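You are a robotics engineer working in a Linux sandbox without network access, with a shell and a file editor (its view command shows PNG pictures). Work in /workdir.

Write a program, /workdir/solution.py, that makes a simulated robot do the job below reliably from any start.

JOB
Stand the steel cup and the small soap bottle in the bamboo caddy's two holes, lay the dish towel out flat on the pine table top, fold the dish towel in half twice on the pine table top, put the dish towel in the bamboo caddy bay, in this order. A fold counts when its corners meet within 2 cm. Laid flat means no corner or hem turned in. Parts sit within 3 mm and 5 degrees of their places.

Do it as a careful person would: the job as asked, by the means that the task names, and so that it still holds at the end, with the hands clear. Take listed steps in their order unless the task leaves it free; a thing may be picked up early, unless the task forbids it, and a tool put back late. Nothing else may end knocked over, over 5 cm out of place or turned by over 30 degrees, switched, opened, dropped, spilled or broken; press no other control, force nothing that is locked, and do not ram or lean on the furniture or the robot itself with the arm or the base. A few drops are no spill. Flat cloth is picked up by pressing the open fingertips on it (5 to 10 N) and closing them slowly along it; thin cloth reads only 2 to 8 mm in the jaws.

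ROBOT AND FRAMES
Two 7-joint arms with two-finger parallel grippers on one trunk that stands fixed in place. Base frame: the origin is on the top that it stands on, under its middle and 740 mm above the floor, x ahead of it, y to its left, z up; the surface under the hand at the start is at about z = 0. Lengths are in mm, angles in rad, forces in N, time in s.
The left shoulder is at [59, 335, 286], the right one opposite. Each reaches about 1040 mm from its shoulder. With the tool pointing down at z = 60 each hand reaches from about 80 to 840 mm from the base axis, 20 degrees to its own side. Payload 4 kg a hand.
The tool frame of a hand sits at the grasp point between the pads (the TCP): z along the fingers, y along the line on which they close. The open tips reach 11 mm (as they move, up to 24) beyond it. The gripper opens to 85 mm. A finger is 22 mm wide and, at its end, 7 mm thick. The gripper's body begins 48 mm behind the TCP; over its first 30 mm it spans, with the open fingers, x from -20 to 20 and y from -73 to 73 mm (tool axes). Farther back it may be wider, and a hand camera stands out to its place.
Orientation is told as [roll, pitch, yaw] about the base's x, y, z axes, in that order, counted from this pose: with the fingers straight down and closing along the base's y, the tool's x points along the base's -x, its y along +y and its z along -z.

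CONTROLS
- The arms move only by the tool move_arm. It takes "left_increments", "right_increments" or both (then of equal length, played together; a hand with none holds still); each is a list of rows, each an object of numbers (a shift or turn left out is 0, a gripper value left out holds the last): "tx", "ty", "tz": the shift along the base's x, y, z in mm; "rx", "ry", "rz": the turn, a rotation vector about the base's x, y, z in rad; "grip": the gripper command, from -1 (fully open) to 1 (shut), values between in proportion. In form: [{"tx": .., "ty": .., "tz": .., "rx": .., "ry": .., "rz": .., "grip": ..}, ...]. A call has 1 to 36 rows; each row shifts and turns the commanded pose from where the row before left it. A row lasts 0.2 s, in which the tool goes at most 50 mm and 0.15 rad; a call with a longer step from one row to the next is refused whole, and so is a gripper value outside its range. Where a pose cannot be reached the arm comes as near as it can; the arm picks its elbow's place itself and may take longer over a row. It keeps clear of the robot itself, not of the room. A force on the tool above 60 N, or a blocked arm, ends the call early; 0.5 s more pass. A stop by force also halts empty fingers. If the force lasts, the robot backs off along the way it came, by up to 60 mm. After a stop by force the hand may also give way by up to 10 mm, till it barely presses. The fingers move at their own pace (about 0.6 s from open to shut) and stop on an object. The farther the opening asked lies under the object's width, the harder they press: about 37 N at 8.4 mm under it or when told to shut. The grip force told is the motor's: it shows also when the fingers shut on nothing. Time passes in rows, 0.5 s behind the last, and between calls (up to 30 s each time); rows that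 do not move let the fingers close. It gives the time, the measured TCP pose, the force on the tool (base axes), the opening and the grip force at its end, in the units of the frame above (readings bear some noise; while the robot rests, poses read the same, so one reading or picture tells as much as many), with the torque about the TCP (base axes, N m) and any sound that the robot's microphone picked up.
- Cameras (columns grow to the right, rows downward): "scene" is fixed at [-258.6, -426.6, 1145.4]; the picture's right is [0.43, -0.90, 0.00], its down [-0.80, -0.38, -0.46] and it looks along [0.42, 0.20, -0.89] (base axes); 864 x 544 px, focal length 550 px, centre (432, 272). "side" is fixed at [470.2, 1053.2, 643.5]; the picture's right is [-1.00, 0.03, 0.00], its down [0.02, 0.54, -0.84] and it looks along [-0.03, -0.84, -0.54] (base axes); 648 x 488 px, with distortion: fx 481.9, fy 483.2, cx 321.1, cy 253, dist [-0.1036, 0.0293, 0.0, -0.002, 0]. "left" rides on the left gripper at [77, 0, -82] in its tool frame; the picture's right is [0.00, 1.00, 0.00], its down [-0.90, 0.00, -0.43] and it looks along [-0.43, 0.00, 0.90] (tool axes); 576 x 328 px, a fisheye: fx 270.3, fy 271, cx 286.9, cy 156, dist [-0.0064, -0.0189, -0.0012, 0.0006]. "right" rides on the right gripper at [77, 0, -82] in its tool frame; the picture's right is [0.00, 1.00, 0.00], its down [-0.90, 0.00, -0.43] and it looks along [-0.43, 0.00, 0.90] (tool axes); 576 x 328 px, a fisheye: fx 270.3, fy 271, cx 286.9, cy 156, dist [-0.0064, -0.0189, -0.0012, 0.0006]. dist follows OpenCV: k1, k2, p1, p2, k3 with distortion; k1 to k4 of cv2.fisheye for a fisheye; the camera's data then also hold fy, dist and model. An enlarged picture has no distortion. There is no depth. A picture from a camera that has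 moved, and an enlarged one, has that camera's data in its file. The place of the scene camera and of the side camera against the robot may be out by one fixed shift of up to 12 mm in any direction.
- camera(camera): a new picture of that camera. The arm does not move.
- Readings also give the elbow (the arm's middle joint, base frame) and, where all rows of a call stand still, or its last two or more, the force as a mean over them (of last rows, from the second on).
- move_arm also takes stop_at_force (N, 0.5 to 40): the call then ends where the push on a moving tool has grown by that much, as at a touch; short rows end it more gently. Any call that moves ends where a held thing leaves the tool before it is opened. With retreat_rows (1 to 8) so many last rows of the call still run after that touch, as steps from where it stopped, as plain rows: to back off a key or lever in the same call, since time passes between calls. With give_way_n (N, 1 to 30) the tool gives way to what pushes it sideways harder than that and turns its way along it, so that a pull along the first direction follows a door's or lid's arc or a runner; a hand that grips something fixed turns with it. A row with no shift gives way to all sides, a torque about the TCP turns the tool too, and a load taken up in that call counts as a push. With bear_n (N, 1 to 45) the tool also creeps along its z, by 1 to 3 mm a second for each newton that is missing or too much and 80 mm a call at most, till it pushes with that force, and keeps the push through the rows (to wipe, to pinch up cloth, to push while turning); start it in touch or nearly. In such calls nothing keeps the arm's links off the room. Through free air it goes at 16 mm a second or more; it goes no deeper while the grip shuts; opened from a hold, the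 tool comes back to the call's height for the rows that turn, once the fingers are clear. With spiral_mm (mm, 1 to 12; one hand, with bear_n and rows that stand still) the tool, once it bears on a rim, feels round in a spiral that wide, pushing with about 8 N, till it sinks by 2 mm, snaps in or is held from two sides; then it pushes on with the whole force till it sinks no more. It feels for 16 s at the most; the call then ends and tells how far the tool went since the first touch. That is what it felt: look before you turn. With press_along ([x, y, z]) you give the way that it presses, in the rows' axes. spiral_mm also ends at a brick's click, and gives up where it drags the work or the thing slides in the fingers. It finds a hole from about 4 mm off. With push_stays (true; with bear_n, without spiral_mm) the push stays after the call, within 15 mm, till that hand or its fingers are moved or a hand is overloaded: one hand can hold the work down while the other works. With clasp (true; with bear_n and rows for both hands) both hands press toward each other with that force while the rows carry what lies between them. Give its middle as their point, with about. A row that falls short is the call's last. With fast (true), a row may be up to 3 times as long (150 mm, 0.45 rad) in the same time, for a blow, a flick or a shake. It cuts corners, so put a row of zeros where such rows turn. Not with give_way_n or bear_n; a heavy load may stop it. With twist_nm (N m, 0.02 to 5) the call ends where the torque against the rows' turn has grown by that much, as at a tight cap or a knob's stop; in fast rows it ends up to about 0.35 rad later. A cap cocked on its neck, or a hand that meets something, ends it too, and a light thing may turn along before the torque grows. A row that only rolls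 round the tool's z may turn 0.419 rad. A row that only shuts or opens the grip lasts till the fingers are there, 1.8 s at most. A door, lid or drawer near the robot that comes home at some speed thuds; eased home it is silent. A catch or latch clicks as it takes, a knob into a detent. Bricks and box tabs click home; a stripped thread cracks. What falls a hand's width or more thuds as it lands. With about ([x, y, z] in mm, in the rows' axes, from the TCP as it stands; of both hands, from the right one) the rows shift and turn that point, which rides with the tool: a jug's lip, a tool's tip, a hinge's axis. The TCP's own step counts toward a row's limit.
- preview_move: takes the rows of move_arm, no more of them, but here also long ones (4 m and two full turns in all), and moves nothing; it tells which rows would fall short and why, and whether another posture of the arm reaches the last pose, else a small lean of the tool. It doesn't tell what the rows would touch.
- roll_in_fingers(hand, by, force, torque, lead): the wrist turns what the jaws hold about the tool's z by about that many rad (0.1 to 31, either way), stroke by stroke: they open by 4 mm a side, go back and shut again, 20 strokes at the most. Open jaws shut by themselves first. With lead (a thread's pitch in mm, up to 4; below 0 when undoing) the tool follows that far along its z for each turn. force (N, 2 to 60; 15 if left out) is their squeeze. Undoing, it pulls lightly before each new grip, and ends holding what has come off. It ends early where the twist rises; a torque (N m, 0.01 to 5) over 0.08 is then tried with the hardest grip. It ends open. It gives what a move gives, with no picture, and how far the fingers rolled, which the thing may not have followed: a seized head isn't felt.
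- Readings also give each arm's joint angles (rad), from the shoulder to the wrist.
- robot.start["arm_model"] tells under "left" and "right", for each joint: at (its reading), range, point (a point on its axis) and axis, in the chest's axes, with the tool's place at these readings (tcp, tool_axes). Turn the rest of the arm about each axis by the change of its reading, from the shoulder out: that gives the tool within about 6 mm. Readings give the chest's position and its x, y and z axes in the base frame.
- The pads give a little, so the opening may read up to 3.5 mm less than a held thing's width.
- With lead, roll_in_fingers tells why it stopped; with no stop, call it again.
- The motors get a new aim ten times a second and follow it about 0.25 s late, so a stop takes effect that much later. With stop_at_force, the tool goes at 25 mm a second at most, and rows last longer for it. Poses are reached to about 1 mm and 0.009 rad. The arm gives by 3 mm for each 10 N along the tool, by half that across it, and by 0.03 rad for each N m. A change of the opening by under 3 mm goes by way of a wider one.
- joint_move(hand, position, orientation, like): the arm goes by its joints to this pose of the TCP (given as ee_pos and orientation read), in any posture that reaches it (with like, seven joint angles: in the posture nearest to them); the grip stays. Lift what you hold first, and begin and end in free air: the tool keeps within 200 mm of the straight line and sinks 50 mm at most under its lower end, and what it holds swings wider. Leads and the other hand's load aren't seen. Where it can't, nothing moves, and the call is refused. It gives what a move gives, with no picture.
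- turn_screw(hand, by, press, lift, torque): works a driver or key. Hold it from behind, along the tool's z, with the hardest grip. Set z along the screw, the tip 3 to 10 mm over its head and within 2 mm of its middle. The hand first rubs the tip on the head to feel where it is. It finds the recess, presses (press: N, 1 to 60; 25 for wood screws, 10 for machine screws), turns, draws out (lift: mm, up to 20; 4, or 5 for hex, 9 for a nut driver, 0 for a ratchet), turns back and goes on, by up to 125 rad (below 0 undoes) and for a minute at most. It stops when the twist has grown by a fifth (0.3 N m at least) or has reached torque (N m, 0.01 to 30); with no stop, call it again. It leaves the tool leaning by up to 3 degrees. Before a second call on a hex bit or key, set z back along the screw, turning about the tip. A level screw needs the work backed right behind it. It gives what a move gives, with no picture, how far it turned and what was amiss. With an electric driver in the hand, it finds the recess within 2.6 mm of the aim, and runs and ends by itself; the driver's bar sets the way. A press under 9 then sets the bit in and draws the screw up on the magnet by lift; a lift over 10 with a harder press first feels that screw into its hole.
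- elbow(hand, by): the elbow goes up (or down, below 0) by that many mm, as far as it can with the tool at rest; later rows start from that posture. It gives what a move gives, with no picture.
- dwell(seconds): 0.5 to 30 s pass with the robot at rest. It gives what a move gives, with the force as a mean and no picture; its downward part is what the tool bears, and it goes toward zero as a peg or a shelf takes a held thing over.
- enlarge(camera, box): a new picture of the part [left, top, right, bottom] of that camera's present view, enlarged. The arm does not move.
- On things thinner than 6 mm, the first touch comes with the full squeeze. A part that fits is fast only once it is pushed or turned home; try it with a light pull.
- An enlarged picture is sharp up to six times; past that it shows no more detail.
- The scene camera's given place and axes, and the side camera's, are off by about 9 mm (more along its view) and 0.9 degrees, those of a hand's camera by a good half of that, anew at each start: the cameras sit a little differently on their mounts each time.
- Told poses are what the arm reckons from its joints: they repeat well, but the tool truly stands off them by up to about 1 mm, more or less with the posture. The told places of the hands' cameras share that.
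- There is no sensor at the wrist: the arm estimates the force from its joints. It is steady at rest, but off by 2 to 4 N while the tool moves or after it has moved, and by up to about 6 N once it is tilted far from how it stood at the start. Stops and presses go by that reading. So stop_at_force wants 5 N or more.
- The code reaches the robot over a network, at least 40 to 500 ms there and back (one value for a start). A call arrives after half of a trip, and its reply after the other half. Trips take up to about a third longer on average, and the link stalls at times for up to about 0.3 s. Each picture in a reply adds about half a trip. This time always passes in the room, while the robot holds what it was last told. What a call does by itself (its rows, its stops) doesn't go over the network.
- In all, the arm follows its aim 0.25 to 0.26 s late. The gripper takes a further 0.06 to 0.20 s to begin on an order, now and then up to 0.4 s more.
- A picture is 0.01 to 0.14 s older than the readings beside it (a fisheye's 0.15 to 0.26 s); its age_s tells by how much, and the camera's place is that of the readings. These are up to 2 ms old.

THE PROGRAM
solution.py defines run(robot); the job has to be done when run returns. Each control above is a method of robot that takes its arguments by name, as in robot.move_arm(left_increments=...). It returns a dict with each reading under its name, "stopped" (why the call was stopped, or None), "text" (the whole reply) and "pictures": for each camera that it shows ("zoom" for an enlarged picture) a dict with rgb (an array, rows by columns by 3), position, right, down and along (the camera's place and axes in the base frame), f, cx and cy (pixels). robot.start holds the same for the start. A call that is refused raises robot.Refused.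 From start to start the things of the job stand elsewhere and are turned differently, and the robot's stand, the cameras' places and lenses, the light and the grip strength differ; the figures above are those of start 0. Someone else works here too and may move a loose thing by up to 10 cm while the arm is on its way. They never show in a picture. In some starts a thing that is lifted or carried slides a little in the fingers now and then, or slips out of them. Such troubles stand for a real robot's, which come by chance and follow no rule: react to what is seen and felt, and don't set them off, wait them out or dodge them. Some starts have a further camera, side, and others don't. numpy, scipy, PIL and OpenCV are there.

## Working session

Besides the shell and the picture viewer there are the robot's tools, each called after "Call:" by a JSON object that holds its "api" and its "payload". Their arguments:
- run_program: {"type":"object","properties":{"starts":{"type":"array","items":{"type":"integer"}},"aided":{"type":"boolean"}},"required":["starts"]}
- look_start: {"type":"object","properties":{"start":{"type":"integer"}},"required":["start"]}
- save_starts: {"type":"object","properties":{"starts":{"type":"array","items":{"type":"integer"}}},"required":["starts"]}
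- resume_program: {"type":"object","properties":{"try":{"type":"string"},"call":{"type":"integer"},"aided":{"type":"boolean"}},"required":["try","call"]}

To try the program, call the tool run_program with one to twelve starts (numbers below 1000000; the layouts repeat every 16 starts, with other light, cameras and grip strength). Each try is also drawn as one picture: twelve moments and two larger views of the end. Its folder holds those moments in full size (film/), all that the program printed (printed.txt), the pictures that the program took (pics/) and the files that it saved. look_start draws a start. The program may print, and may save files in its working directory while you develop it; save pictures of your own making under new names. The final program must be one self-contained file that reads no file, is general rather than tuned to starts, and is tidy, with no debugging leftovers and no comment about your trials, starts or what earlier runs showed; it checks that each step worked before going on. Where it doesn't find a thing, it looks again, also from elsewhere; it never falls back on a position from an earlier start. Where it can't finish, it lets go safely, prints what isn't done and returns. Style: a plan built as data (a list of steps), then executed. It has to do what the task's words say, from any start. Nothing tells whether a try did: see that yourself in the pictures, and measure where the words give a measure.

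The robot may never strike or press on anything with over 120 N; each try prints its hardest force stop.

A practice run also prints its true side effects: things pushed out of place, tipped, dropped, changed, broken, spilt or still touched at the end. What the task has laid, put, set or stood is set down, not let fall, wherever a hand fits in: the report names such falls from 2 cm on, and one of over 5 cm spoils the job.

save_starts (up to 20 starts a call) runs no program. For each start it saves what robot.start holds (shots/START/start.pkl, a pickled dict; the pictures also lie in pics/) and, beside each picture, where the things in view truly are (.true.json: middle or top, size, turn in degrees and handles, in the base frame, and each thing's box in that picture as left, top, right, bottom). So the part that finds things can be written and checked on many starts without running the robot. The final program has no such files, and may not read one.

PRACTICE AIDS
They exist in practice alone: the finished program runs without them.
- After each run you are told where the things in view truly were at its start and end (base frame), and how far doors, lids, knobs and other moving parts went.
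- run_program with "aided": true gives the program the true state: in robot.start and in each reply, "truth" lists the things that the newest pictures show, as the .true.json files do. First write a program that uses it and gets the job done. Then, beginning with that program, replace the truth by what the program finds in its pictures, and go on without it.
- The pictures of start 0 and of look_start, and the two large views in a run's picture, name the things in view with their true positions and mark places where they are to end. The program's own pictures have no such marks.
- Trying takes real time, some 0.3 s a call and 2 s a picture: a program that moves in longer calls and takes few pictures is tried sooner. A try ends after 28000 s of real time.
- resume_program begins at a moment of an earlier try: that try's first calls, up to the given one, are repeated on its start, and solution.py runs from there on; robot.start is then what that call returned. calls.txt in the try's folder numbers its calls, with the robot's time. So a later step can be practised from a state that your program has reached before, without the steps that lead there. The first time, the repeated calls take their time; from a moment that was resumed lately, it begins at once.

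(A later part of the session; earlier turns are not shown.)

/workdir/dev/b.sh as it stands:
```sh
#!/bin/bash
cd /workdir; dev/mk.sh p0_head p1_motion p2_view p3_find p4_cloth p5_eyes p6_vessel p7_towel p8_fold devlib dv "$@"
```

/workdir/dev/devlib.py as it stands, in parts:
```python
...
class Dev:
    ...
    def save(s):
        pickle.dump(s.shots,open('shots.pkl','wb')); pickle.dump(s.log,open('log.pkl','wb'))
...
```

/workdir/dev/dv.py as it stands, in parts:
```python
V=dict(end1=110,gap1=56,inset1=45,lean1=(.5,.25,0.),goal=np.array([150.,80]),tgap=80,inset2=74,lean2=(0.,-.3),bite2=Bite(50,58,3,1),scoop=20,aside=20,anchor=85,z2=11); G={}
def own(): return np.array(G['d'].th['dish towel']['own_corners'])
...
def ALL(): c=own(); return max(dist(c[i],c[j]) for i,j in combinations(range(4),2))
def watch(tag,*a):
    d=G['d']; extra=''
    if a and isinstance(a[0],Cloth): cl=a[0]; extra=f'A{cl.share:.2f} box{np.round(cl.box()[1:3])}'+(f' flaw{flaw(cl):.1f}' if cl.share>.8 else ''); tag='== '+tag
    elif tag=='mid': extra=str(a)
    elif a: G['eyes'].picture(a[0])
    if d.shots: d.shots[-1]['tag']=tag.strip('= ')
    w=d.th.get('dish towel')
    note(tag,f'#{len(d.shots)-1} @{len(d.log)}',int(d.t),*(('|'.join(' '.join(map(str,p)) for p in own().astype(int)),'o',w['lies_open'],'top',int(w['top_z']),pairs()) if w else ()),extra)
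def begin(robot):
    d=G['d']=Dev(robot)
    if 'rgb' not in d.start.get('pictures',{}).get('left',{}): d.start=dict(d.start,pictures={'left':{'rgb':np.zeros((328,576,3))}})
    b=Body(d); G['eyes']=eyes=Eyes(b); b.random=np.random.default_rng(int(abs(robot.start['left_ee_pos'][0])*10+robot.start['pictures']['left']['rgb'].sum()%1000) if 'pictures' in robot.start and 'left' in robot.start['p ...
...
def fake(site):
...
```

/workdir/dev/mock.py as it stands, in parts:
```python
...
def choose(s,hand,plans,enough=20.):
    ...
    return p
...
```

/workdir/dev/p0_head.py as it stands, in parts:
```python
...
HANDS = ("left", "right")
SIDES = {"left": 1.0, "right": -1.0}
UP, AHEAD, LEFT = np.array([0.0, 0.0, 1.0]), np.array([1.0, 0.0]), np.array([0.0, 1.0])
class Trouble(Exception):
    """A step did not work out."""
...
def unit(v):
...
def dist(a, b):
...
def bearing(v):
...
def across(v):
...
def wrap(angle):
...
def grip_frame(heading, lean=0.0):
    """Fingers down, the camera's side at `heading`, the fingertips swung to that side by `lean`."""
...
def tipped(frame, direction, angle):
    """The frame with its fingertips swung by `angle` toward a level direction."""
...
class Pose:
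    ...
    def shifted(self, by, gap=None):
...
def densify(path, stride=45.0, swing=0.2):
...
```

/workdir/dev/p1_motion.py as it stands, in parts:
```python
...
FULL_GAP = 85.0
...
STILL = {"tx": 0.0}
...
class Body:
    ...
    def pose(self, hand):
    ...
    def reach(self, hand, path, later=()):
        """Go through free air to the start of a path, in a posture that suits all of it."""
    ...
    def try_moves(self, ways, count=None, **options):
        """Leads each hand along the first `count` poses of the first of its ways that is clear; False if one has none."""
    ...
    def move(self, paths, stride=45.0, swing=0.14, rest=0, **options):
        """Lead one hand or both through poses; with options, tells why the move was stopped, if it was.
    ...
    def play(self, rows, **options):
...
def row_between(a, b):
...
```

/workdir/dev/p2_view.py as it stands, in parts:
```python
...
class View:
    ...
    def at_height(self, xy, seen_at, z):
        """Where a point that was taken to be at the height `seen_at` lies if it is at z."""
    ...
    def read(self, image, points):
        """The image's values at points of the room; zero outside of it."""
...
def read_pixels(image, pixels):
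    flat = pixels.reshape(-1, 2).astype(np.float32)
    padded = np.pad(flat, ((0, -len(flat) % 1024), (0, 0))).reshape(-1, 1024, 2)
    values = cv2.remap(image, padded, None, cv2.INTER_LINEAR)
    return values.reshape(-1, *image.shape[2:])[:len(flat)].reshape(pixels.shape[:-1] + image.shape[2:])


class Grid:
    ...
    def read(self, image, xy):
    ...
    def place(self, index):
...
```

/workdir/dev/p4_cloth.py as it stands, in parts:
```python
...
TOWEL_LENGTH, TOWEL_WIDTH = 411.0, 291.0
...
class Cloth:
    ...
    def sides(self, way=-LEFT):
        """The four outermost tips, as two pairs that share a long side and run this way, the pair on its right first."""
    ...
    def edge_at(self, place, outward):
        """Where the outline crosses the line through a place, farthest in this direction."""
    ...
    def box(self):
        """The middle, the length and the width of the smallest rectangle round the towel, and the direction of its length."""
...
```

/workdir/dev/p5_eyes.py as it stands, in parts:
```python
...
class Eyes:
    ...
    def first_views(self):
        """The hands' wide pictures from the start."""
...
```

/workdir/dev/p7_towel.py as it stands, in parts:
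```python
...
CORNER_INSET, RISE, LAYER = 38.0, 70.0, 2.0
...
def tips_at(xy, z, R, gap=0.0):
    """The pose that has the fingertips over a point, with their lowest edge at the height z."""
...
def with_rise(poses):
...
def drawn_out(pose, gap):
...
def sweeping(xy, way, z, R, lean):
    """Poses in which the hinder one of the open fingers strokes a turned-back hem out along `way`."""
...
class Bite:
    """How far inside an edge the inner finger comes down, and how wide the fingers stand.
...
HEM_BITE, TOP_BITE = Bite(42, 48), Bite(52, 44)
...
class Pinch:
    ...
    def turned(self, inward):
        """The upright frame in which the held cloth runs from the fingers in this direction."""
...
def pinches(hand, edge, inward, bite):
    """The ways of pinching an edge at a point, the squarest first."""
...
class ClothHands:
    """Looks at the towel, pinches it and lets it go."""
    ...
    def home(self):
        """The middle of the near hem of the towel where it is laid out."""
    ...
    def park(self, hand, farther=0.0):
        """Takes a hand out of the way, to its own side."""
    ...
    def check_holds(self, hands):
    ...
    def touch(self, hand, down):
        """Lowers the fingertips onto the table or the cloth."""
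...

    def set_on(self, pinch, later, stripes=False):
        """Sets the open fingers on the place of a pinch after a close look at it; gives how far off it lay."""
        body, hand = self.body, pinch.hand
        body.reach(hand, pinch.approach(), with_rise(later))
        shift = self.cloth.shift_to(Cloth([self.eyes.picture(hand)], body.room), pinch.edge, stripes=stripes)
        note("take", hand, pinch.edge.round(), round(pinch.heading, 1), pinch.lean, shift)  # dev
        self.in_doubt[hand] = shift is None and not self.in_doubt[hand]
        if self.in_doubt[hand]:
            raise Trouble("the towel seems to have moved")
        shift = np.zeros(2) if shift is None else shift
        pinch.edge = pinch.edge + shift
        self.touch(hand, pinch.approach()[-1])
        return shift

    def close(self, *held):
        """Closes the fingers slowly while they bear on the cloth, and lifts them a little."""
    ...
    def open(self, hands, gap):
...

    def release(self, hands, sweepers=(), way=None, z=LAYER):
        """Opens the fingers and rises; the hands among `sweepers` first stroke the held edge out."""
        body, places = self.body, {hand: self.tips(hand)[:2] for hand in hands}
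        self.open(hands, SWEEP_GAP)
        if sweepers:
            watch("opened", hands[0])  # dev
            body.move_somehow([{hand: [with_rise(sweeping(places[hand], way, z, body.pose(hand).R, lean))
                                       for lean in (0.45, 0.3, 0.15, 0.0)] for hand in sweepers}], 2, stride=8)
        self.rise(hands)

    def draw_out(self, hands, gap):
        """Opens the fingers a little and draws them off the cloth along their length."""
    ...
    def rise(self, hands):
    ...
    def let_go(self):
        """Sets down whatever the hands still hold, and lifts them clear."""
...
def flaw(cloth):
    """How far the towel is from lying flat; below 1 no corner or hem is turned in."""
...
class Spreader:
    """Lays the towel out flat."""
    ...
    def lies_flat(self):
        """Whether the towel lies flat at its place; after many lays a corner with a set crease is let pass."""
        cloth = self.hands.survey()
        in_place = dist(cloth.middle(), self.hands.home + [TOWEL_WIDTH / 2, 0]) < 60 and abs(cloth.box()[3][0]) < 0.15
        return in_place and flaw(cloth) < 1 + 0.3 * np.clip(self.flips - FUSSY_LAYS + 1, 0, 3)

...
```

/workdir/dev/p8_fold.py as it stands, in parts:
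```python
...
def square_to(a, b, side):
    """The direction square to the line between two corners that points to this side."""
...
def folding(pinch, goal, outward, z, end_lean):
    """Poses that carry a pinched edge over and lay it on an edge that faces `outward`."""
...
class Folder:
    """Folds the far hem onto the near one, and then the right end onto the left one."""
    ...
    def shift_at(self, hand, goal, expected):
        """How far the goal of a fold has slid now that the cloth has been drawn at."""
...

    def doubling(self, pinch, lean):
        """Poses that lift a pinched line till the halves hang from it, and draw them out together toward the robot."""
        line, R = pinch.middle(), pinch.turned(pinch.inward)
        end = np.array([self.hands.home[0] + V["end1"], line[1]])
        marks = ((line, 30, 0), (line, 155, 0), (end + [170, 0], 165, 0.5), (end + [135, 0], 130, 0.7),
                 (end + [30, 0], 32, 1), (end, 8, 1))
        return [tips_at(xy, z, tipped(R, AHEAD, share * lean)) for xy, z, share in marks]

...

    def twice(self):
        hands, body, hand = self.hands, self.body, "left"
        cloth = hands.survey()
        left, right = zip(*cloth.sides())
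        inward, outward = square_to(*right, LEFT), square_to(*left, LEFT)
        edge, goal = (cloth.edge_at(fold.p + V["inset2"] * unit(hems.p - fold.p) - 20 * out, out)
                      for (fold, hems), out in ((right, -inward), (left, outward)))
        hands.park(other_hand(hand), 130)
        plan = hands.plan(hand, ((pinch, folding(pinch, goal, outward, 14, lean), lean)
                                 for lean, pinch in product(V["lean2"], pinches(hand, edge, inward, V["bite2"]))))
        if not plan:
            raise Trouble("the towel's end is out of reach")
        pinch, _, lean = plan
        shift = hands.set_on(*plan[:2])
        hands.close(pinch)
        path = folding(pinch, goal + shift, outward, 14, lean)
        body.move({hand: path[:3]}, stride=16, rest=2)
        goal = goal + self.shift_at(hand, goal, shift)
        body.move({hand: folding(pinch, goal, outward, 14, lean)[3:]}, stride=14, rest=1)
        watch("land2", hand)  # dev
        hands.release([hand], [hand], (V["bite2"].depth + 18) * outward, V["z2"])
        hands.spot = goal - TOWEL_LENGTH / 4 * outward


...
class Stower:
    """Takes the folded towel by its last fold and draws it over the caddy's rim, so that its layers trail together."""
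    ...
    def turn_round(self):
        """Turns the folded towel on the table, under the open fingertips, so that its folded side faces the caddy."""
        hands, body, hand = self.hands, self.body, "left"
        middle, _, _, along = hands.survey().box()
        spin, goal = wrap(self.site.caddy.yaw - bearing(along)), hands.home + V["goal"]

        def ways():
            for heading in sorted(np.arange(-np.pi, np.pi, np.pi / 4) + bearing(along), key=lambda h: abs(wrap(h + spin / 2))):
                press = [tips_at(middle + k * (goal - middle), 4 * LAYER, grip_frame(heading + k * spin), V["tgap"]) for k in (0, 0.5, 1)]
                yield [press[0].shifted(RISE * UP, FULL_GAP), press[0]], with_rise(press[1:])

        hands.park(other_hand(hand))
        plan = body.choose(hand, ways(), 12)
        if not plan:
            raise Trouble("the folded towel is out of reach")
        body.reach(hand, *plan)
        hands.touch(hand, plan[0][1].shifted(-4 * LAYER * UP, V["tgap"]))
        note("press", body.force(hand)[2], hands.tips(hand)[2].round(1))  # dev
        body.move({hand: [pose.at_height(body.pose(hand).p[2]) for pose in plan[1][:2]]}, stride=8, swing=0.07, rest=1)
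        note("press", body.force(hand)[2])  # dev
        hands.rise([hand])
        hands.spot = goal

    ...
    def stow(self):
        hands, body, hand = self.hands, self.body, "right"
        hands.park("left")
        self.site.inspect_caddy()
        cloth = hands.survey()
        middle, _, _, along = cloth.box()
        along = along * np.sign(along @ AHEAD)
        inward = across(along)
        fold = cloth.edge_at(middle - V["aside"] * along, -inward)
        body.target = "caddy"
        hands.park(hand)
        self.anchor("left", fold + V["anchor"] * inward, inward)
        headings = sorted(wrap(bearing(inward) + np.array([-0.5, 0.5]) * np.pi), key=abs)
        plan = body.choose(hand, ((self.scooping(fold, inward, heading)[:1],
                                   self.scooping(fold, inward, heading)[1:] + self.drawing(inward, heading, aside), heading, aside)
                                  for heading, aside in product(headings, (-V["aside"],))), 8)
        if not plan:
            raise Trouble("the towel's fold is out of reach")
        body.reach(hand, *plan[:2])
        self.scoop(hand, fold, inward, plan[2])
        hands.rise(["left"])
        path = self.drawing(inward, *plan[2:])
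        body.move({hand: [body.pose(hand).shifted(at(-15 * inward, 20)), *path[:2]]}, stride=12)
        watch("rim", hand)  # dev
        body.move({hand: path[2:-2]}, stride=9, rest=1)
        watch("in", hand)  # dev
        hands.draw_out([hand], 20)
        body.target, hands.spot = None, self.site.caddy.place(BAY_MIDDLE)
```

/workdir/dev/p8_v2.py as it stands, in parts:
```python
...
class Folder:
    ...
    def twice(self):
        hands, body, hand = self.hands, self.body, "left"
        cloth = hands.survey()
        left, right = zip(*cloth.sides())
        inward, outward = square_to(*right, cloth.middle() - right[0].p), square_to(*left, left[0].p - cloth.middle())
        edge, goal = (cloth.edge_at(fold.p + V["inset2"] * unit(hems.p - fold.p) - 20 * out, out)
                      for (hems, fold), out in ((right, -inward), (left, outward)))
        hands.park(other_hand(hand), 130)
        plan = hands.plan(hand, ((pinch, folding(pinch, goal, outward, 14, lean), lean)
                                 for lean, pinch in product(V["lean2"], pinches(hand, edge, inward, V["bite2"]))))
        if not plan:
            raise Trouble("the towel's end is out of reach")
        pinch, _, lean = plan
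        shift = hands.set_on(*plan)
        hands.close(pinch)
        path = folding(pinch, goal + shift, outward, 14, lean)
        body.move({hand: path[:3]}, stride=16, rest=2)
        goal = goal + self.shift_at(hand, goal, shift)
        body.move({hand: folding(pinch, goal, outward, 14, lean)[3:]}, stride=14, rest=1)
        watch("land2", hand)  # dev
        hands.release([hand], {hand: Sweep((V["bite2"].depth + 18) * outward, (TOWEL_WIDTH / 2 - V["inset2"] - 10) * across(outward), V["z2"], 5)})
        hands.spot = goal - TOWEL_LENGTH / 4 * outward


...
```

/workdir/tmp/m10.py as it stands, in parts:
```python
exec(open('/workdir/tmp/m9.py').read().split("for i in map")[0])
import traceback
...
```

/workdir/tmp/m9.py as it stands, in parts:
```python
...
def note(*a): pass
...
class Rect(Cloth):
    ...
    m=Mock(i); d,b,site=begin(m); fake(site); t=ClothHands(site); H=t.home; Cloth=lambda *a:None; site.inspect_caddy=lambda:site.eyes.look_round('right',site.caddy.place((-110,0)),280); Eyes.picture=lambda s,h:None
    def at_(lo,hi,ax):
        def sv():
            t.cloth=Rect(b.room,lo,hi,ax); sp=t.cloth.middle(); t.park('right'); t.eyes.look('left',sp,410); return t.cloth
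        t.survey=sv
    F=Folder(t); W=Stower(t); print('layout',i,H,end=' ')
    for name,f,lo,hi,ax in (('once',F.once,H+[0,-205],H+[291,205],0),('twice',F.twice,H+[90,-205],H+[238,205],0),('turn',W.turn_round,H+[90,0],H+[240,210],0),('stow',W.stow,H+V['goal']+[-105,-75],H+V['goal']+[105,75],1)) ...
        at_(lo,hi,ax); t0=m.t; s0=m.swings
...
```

View /workdir/tmp/a.png

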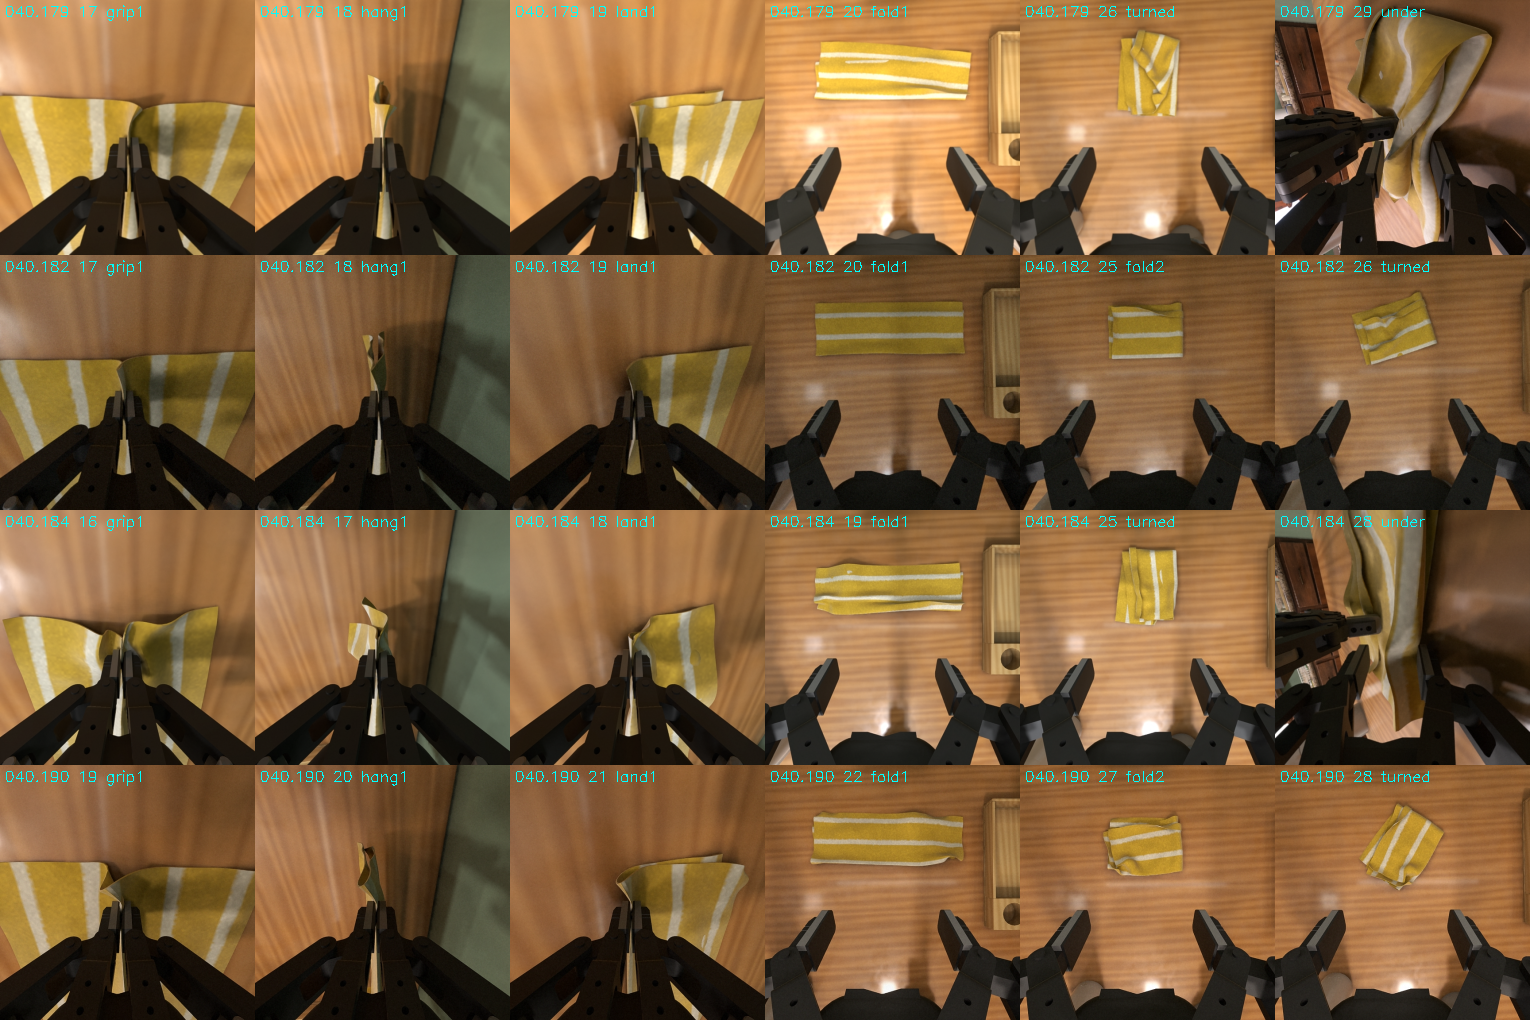

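```bash
cd /workdir && python3 - <<'E'
p='dev/p2_view.py'; s=open(p).read()
s=s.replace('padded = np.pad(flat, ((0, -len(flat) % 1024), (0, 0))).reshape(-1, 1024, 2)','padded = np.pad(flat, ((0, 1024 - len(flat) % 1024), (0, 0))).reshape(-1, 1024, 2)')
open(p,'w').write(s)
p='dev/p7_towel.py'; s=open(p).read()
s=s.replace('way=None, z=LAYER):','way=None, z=3.5):').replace('abs(cloth.box()[3][0]) < 0.15','abs(cloth.box()[3][0]) < 0.22')
s=s.replace('flaw(cloth) < 1 + 0.3 *','flaw(cloth) < V["fuss"] + 0.3 *')
s=s.replace('''    def set_on(self''','''    def press(self, hand, places, along):
        """Presses the cloth with the open fingertips, which stand in a row along a direction, at place after place."""
        body = self.body

        def ways():
            for lean, heading in product((0.0, 0.25, -0.25), sorted(wrap(bearing(along) + np.array([-0.5, 0.5]) * np.pi), key=abs)):
                poses = [tips_at(place, z, grip_frame(heading, lean), V["pgap"]) for place in places for z in (45, 0)]
                yield [poses[0].shifted(50 * UP, FULL_GAP), poses[0]], with_rise(poses[1:])

        plan = body.choose(hand, ways(), 12)
        if not plan:
            raise Trouble("the fold is out of reach")
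        body.reach(hand, *plan)
        for down in plan[1][:-1:2]:
            body.move({hand: [body.pose(hand).at_height(down.p[2] + 45), down.shifted(45 * UP, down.gap), down.shifted(26 * UP)]})
            body.move({hand: [down.shifted(-8 * UP)]}, stride=5, stop_at_force=V["pforce"])
        self.rise([hand])

    def set_on(self''')
open(p,'w').write(s)

p='dev/p8_fold.py'; s=open(p).read()
a=s.index('    def doubling('); b=s.index('    def twice(self):')
s=s[:a]+'''    def doubling(self, pinch, lean, way=1, graze=1):
        """Poses that lift a pinched line till the halves hang from it, and draw them out together."""
        line, R = pinch.middle(), pinch.turned(pinch.inward)
        end = np.array([self.hands.home[0] + (265 if way > 0 else 90), line[1]])
        marks = ((240, 160, 0), (240, 145, 0), (130, 105, 0), (60, 62, 0.6), (0, 8, 1)) if graze else ((200, 165, 0), (190, 150, 0), (110, 85, 0), (50, 40, 0.6), (0, 8, 1))
        return [tips_at(line, z, R) for z in (30, 155)] + [
            tips_at(end - way * back * AHEAD, z, tipped(R, -way * AHEAD, share * lean)) for back, z, share in marks]

    def once_s(self):
        hands, body = self.hands, self.body
        near, far = hands.survey().sides()
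        ends = [(a.p + b.p) / 2 for a, b in zip(near, far)]
        inward, bite = across(unit(ends[1] - ends[0])), Bite(V["gap1"] / 2, V["gap1"])

        def ways(hand, end):
            line = end - V["inset1"] * SIDES[hand] * across(inward)
            for pinch, lean in product(pinches(hand, line, inward, bite), V["lean1"]):
                path = self.doubling(pinch, lean)
                yield pinch, path + drawn_out(path[-1], 24)[:1], lean

        hands.park("left")
        plans = {}
        for hand, end in zip(HANDS, ends):
            plans[hand] = hands.plan(hand, ways(hand, end))
            if not plans[hand]:
                raise Trouble("the towel's middle is out of reach")
            hands.set_on(*plans[hand][:2], stripes=True)
        hands.close(*(plan[0] for plan in plans.values()))
        watch("grip1", "left")  # dev
        for way, graze in V["tests"]:
            paths = {hand: self.doubling(pinch, lean * (way > 0), way, graze) for hand, (pinch, _, lean) in plans.items()}
            if not body.try_moves({hand: [path[1:]] for hand, path in paths.items()}, 2, stride=20, rest=2):
                continue
            watch("hang1", "left")  # dev
            hands.check_holds(HANDS)
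            body.move({hand: path[3:] for hand, path in paths.items()}, stride=14, rest=1)
            watch(f"land{'nf'[way > 0]}{graze}", "left")  # dev
        hands.draw_out(HANDS, 24)
        hands.spot = hands.home + [200, 0]

    def once(self):
        hands, body = self.hands, self.body
        near, far = hands.survey().sides()
        inward, outward, bite = square_to(*far, -AHEAD), square_to(*near, -AHEAD), V["bite1"]
        goals = {hand: corner.p + CORNER_INSET * corner.long - V["short1"] * outward for hand, corner in zip(HANDS, near)}
        stroke = (bite.depth + 18) * outward

        def ways(hand, corner):
            for pinch, lean in product(pinches(hand, corner.p + CORNER_INSET * corner.long, inward, bite), (0.0, 0.2)):
                path = folding(pinch, goals[hand], outward, 10, lean)
                yield pinch, [*path, *sweeping(goals[hand] - bite.depth * outward, stroke, V["z1"], path[-1].R, lean)], lean

        hands.park("left")
        plans, shifts = {}, {}
        for hand, corner in zip(HANDS, far):
            plans[hand] = hands.plan(hand, ways(hand, corner))
            if not plans[hand]:
                raise Trouble("the far hem is out of reach")
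            shifts[hand] = hands.set_on(*plans[hand][:2]) - (1 - bite.follow) * bite.gap / 2.4 * inward
        hands.close(*(plan[0] for plan in plans.values()))
        watch("grip1", "left")  # dev

        def paths():
            return {hand: folding(pinch, goals[hand] + shifts[hand], outward, 10, lean) for hand, (pinch, _, lean) in plans.items()}

        body.move({hand: path[:3] for hand, path in paths().items()}, stride=18, rest=2)
        shifts = {hand: self.shift_at(hand, goals[hand], shifts[hand]) for hand in HANDS}
        body.move({hand: path[3:] for hand, path in paths().items()}, stride=14, rest=1)
        watch("land1", "left")  # dev
        hands.release(HANDS, HANDS, stroke, V["z1"])
        hands.spot = hands.home + [TOWEL_WIDTH / 4, 0]

    def crease_strip(self):
        cloth = self.hands.survey()
        middle, _, _, along = cloth.box()
        self.hands.press("left", [cloth.edge_at(middle + k * along, across(along)) - V["pin"] * across(along) for k in (-145, 0, 145)], along)

    def crease_packet(self):
        cloth = self.hands.survey()
        middle, _, _, along = cloth.box()
        self.hands.press("left", [cloth.edge_at(middle, along) - V["pin"] * along], across(along))

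'''+s[b:]
s=s.replace('for (fold, hems), out in ((right','for (hems, fold), out in ((right')
s=s.replace('spin, goal = wrap(self.site.caddy.yaw - bearing(along)), hands.home','spin, goal = wrap(self.site.caddy.yaw + np.pi - bearing(along)), hands.home')
s=s.replace('''        body.move({hand: [pose.at_height(body.pose(hand).p[2]) for pose in plan[1][:2]]}, stride=8, swing=0.07, rest=1)
''','''        body.play({hand: [STILL] * 2 + [{**row_between(a, b), "tz": 0.0} for a, b in zip(turning, turning[1:])]}, bear_n=6)
''').replace('''        body.reach(hand, *plan)
        hands.touch(hand, plan[0][1].shifted(-4''','''        body.reach(hand, *plan)
        turning = densify([plan[0][1], *plan[1][:2]], 8, 0.07)
        hands.touch(hand, plan[0][1].shifted(-4''')
s=s.replace('fold = cloth.edge_at(middle - V["aside"] * along, -inward)','fold = cloth.edge_at(middle + V["aside"] * along, -inward)').replace('(-V["aside"],)','(V["aside"],)')
open(p,'w').write(s)
p='dev/dv.py'; s=open(p).read()
s=s.replace('V=dict(end1=110,','V=dict(fuss=1.4,pgap=80,pforce=10,pin=10,bite1=HEM_BITE,short1=-3,z1=5,tests=((-1,0),(-1,1),(1,0),(1,1)),').replace('lean1=(.5,.25,0.)','lean1=(.25,0.)')
open(p,'w').write(s)
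s=open('tmp/m9.py').read()
a=s.index("    for name,f"); b=s.index("        at_(lo,hi,ax)")
s=s[:a]+"""    for name,f,lo,hi,ax in (('s',F.once_s,H+[0,-205],H+[291,205],0),('c',F.once,H+[0,-205],H+[291,205],0),('cr',F.crease_strip,H+[0,-205],H+[148,205],0),('twice',F.twice,H+[140,-205],H+[288,205],0),('cr',F.crease_packet,H+[0,0],H+[150,210],0),('turn',W.turn_round,H+[0,0],H+[150,210],0),('stow',W.stow,H+V['goal']+[-105,-75],H+V['goal']+[105,75],1)):
"""+s[b:]
open('tmp/m9.py','w').write(s)
E
cat > dev/e33.py <<'E'
def run(robot):
    d,b,site=begin(robot); fake(site); t=ClothHands(site); S,F,W=Spreader(t),Folder(t),Stower(t); ch=G['ch']
    def attempt(f,n,*a):
        for k in range(n):
            try: f(*a); return True
            except Trouble as e: note('TROUBLE',f.__name__,e); t.let_go()
    def off():
        c=own()[:,:2]; return max(dist(c[0],c[1]),dist(c[2],c[3]))
    try:
        G['eyes'].first_views(); _s=t.survey; cap=[470]; spine=ch(0,0,1)
        def survey(*a):
            if d.t>cap[0]: raise TimeoutError
            return _s(*a)
        t.survey=survey
        while attempt(S.spread,1):
            V.update(gap1=ch(48,60),inset1=ch(14,31),bite1=ch(HEM_BITE,Bite(44,52,3,1)),z1=ch(4.5,6),pin=ch(8,16),scoop=ch(26,34),aside=ch(0,25),anchor=ch(75,95)); note({k:V[k] for k in (('gap1 inset1' if spine else 'bite1 z1')+' pin scoop aside anchor').split()})
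            cap[0]=9999; ok=attempt(F.once_s if spine else F.once,1); spine=not spine
            if ok:
                watch('fold1',t.survey())
                if off()<45 and attempt(F.crease_strip,1): watch('creased1',t.survey())
                if off()<22 and d.t<480 and attempt(F.twice,2):
                    watch('fold2',t.survey())
                    if ALL()<60:
                        if attempt(F.crease_packet,1): watch('creased2',t.survey())
                        if d.t<480 and attempt(W.turn_round,1):
                            watch('turned',t.survey())
                            if d.t<480 and attempt(W.stow,1): watch('stow',t.survey())
                        break
            cap[0]=470
    except (Trouble,TimeoutError) as e: note('END',e)
    finally: d.save()
E
dev/b.sh e33; time python3 tmp/m9.py 0 4 9 12 | cut -c1-200
```

```text
built
layout 0 [320.   23.5] s None 87 6 | c None 39 1 | cr None 23 0 | twice None 28 0 | cr None 18 2 | turn None 24 2 | stow None 61 5 | 
layout 4 [317.  123.5] s None 67 3 | c None 39 1 | cr None 42 5 | twice None 29 0 | cr None 40 8 | turn None 19 1 | stow None 62 5 | 
layout 9 [317.   0.] s None 83 8 | c None 50 4 | cr None 26 1 | twice None 29 0 | cr None 18 2 | turn None 25 2 | stow None 71 7 | 
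layout 12 [320.  123.5] s None 95 8 | c None 49 4 | cr None 39 5 | twice None 29 0 | cr None 22 3 | turn None 24 2 | stow None 58 4 | 
real	0m27.081s
user	0m23.226s
sys	0m1.032s
```

```bash
cd /workdir && ls dev && wc -l dev/p*.py dev/e33.py dev/dv.py dev/devlib.py solution.py && cat dev/e33.py && cat dev/dv.py
```

```text
b.sh
base0.py
data.py
devlib.py
dv.py
e1.py
e10.py
e11.py
e12.py
e13.py
e14.py
e15.py
e16.py
e17.py
e18.py
e19.py
e2.py
e20.py
e21.py
e22.py
e23.py
e24.py
e25.py
e26.py
e27.py
e28.py
e29.py
e3.py
e30.py
e31.py
e32.py
e33.py
e4.py
e5.py
e6.py
e7.py
e8.py
e9.py
elib.py
mk.sh
mock.py
mont.py
nip.py
nip2.py
p0_head.py
p1_motion.py
p1_v1.py
p2_view.py
p3_find.py
p4_cloth.py
p4_old.py
p5_eyes.py
p6_vessel.py
p7_old.py
p7_towel.py
p7_v2.py
p7_v3.py
p7_v4.py
p7_v5.py
p7_v6.py
p8_fold.py
p8_v1.py
p8_v2.py
xlib.py
   102 dev/p0_head.py
   411 dev/p1_motion.py
   392 dev/p1_v1.py
   216 dev/p2_view.py
   161 dev/p3_find.py
   161 dev/p4_cloth.py
   157 dev/p4_old.py
   148 dev/p5_eyes.py
   157 dev/p6_vessel.py
   287 dev/p7_old.py
   421 dev/p7_towel.py
   459 dev/p7_v2.py
   559 dev/p7_v3.py
   382 dev/p7_v4.py
   386 dev/p7_v5.py
   408 dev/p7_v6.py
   262 dev/p8_fold.py
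   188 dev/p8_v1.py
   187 dev/p8_v2.py
    31 dev/e33.py
    24 dev/dv.py
    30 dev/devlib.py
  2136 solution.py
  7665 total
def run(robot):
    d,b,site=begin(robot); fake(site); t=ClothHands(site); S,F,W=Spreader(t),Folder(t),Stower(t); ch=G['ch']
    def attempt(f,n,*a):
        for k in range(n):
            try: f(*a); return True
            except Trouble as e: note('TROUBLE',f.__name__,e); t.let_go()
    def off():
        c=own()[:,:2]; return max(dist(c[0],c[1]),dist(c[2],c[3]))
    try:
        G['eyes'].first_views(); _s=t.survey; cap=[470]; spine=ch(0,0,1)
        def survey(*a):
            if d.t>cap[0]: raise TimeoutError
            return _s(*a)
        t.survey=survey
        while attempt(S.spread,1):
            V.update(gap1=ch(48,60),inset1=ch(14,31),bite1=ch(HEM_BITE,Bite(44,52,3,1)),z1=ch(4.5,6),pin=ch(8,16),scoop=ch(26,34),aside=ch(0,25),anchor=ch(75,95)); note({k:V[k] for k in (('gap1 inset1' if spine else 'bite1 z1')+' pin scoop aside anchor').split()})
            cap[0]=9999; ok=attempt(F.once_s if spine else F.once,1); spine=not spine
            if ok:
                watch('fold1',t.survey())
                if off()<45 and attempt(F.crease_strip,1): watch('creased1',t.survey())
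                if off()<22 and d.t<480 and attempt(F.twice,2):
                    watch('fold2',t.survey())
                    if ALL()<60:
                        if attempt(F.crease_packet,1): watch('creased2',t.survey())
                        if d.t<480 and attempt(W.turn_round,1):
                            watch('turned',t.survey())
                            if d.t<480 and attempt(W.stow,1): watch('stow',t.survey())
                        break
            cap[0]=470
    except (Trouble,TimeoutError) as e: note('END',e)
    finally: d.save()
V=dict(fuss=1.4,pgap=80,pforce=10,pin=10,bite1=HEM_BITE,short1=-3,z1=5,tests=((-1,0),(-1,1),(1,0),(1,1)),gap1=56,inset1=45,lean1=(.25,0.),goal=np.array([150.,80]),tgap=80,inset2=74,lean2=(0.,-.3),bite2=Bite(50,58,3,1),scoop=20,aside=20,anchor=85,z2=11); G={}
def own(): return np.array(G['d'].th['dish towel']['own_corners'])
def pairs():
    c=own(); pair=lambda i,j:round(dist(c[i],c[j])); return f'P {pair(0,1)} {pair(2,3)} ALL {max(pair(i,j) for i,j in combinations(range(4),2))}'
def ALL(): c=own(); return max(dist(c[i],c[j]) for i,j in combinations(range(4),2))
def watch(tag,*a):
    d=G['d']; extra=''
    if a and isinstance(a[0],Cloth): cl=a[0]; extra=f'A{cl.share:.2f} box{np.round(cl.box()[1:3])}'+(f' flaw{flaw(cl):.1f}' if cl.share>.8 else ''); tag='== '+tag
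    elif tag=='mid': extra=str(a)
    elif a: G['eyes'].picture(a[0])
    if d.shots: d.shots[-1]['tag']=tag.strip('= ')
    w=d.th.get('dish towel')
    note(tag,f'#{len(d.shots)-1} @{len(d.log)}',int(d.t),*(('|'.join(' '.join(map(str,p)) for p in own().astype(int)),'o',w['lies_open'],'top',int(w['top_z']),pairs()) if w else ()),extra)
def begin(robot):
    d=G['d']=Dev(robot)
    if 'rgb' not in d.start.get('pictures',{}).get('left',{}): d.start=dict(d.start,pictures={'left':{'rgb':np.zeros((328,576,3))}})
    b=Body(d); G['eyes']=eyes=Eyes(b); b.random=np.random.default_rng(int(abs(robot.start['left_ee_pos'][0])*10+robot.start['pictures']['left']['rgb'].sum()%1000) if 'pictures' in robot.start and 'left' in robot.start['pictures'] else 0)
    G['ch']=lambda *a:a[b.random.integers(len(a))]
    return d,b,Site(b,eyes)
def fake(site):
    d=G['d']; b=site.body
    if 'pine table top' not in d.th or 'dish towel' not in d.th: d.camera(camera='scene')
    T=np.array(d.th['pine table top']['top']); b.room=Room(T[0]+390,T[1]-612); site.empty=[]; site.note_caddy(Caddy(T[:2]+[60,-320],0.))
    for hand,chain in b.chains.items(): b.room.put(hand+' pillar',chain.points[1],chain.points[1,2]+55,rounding=50)
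```

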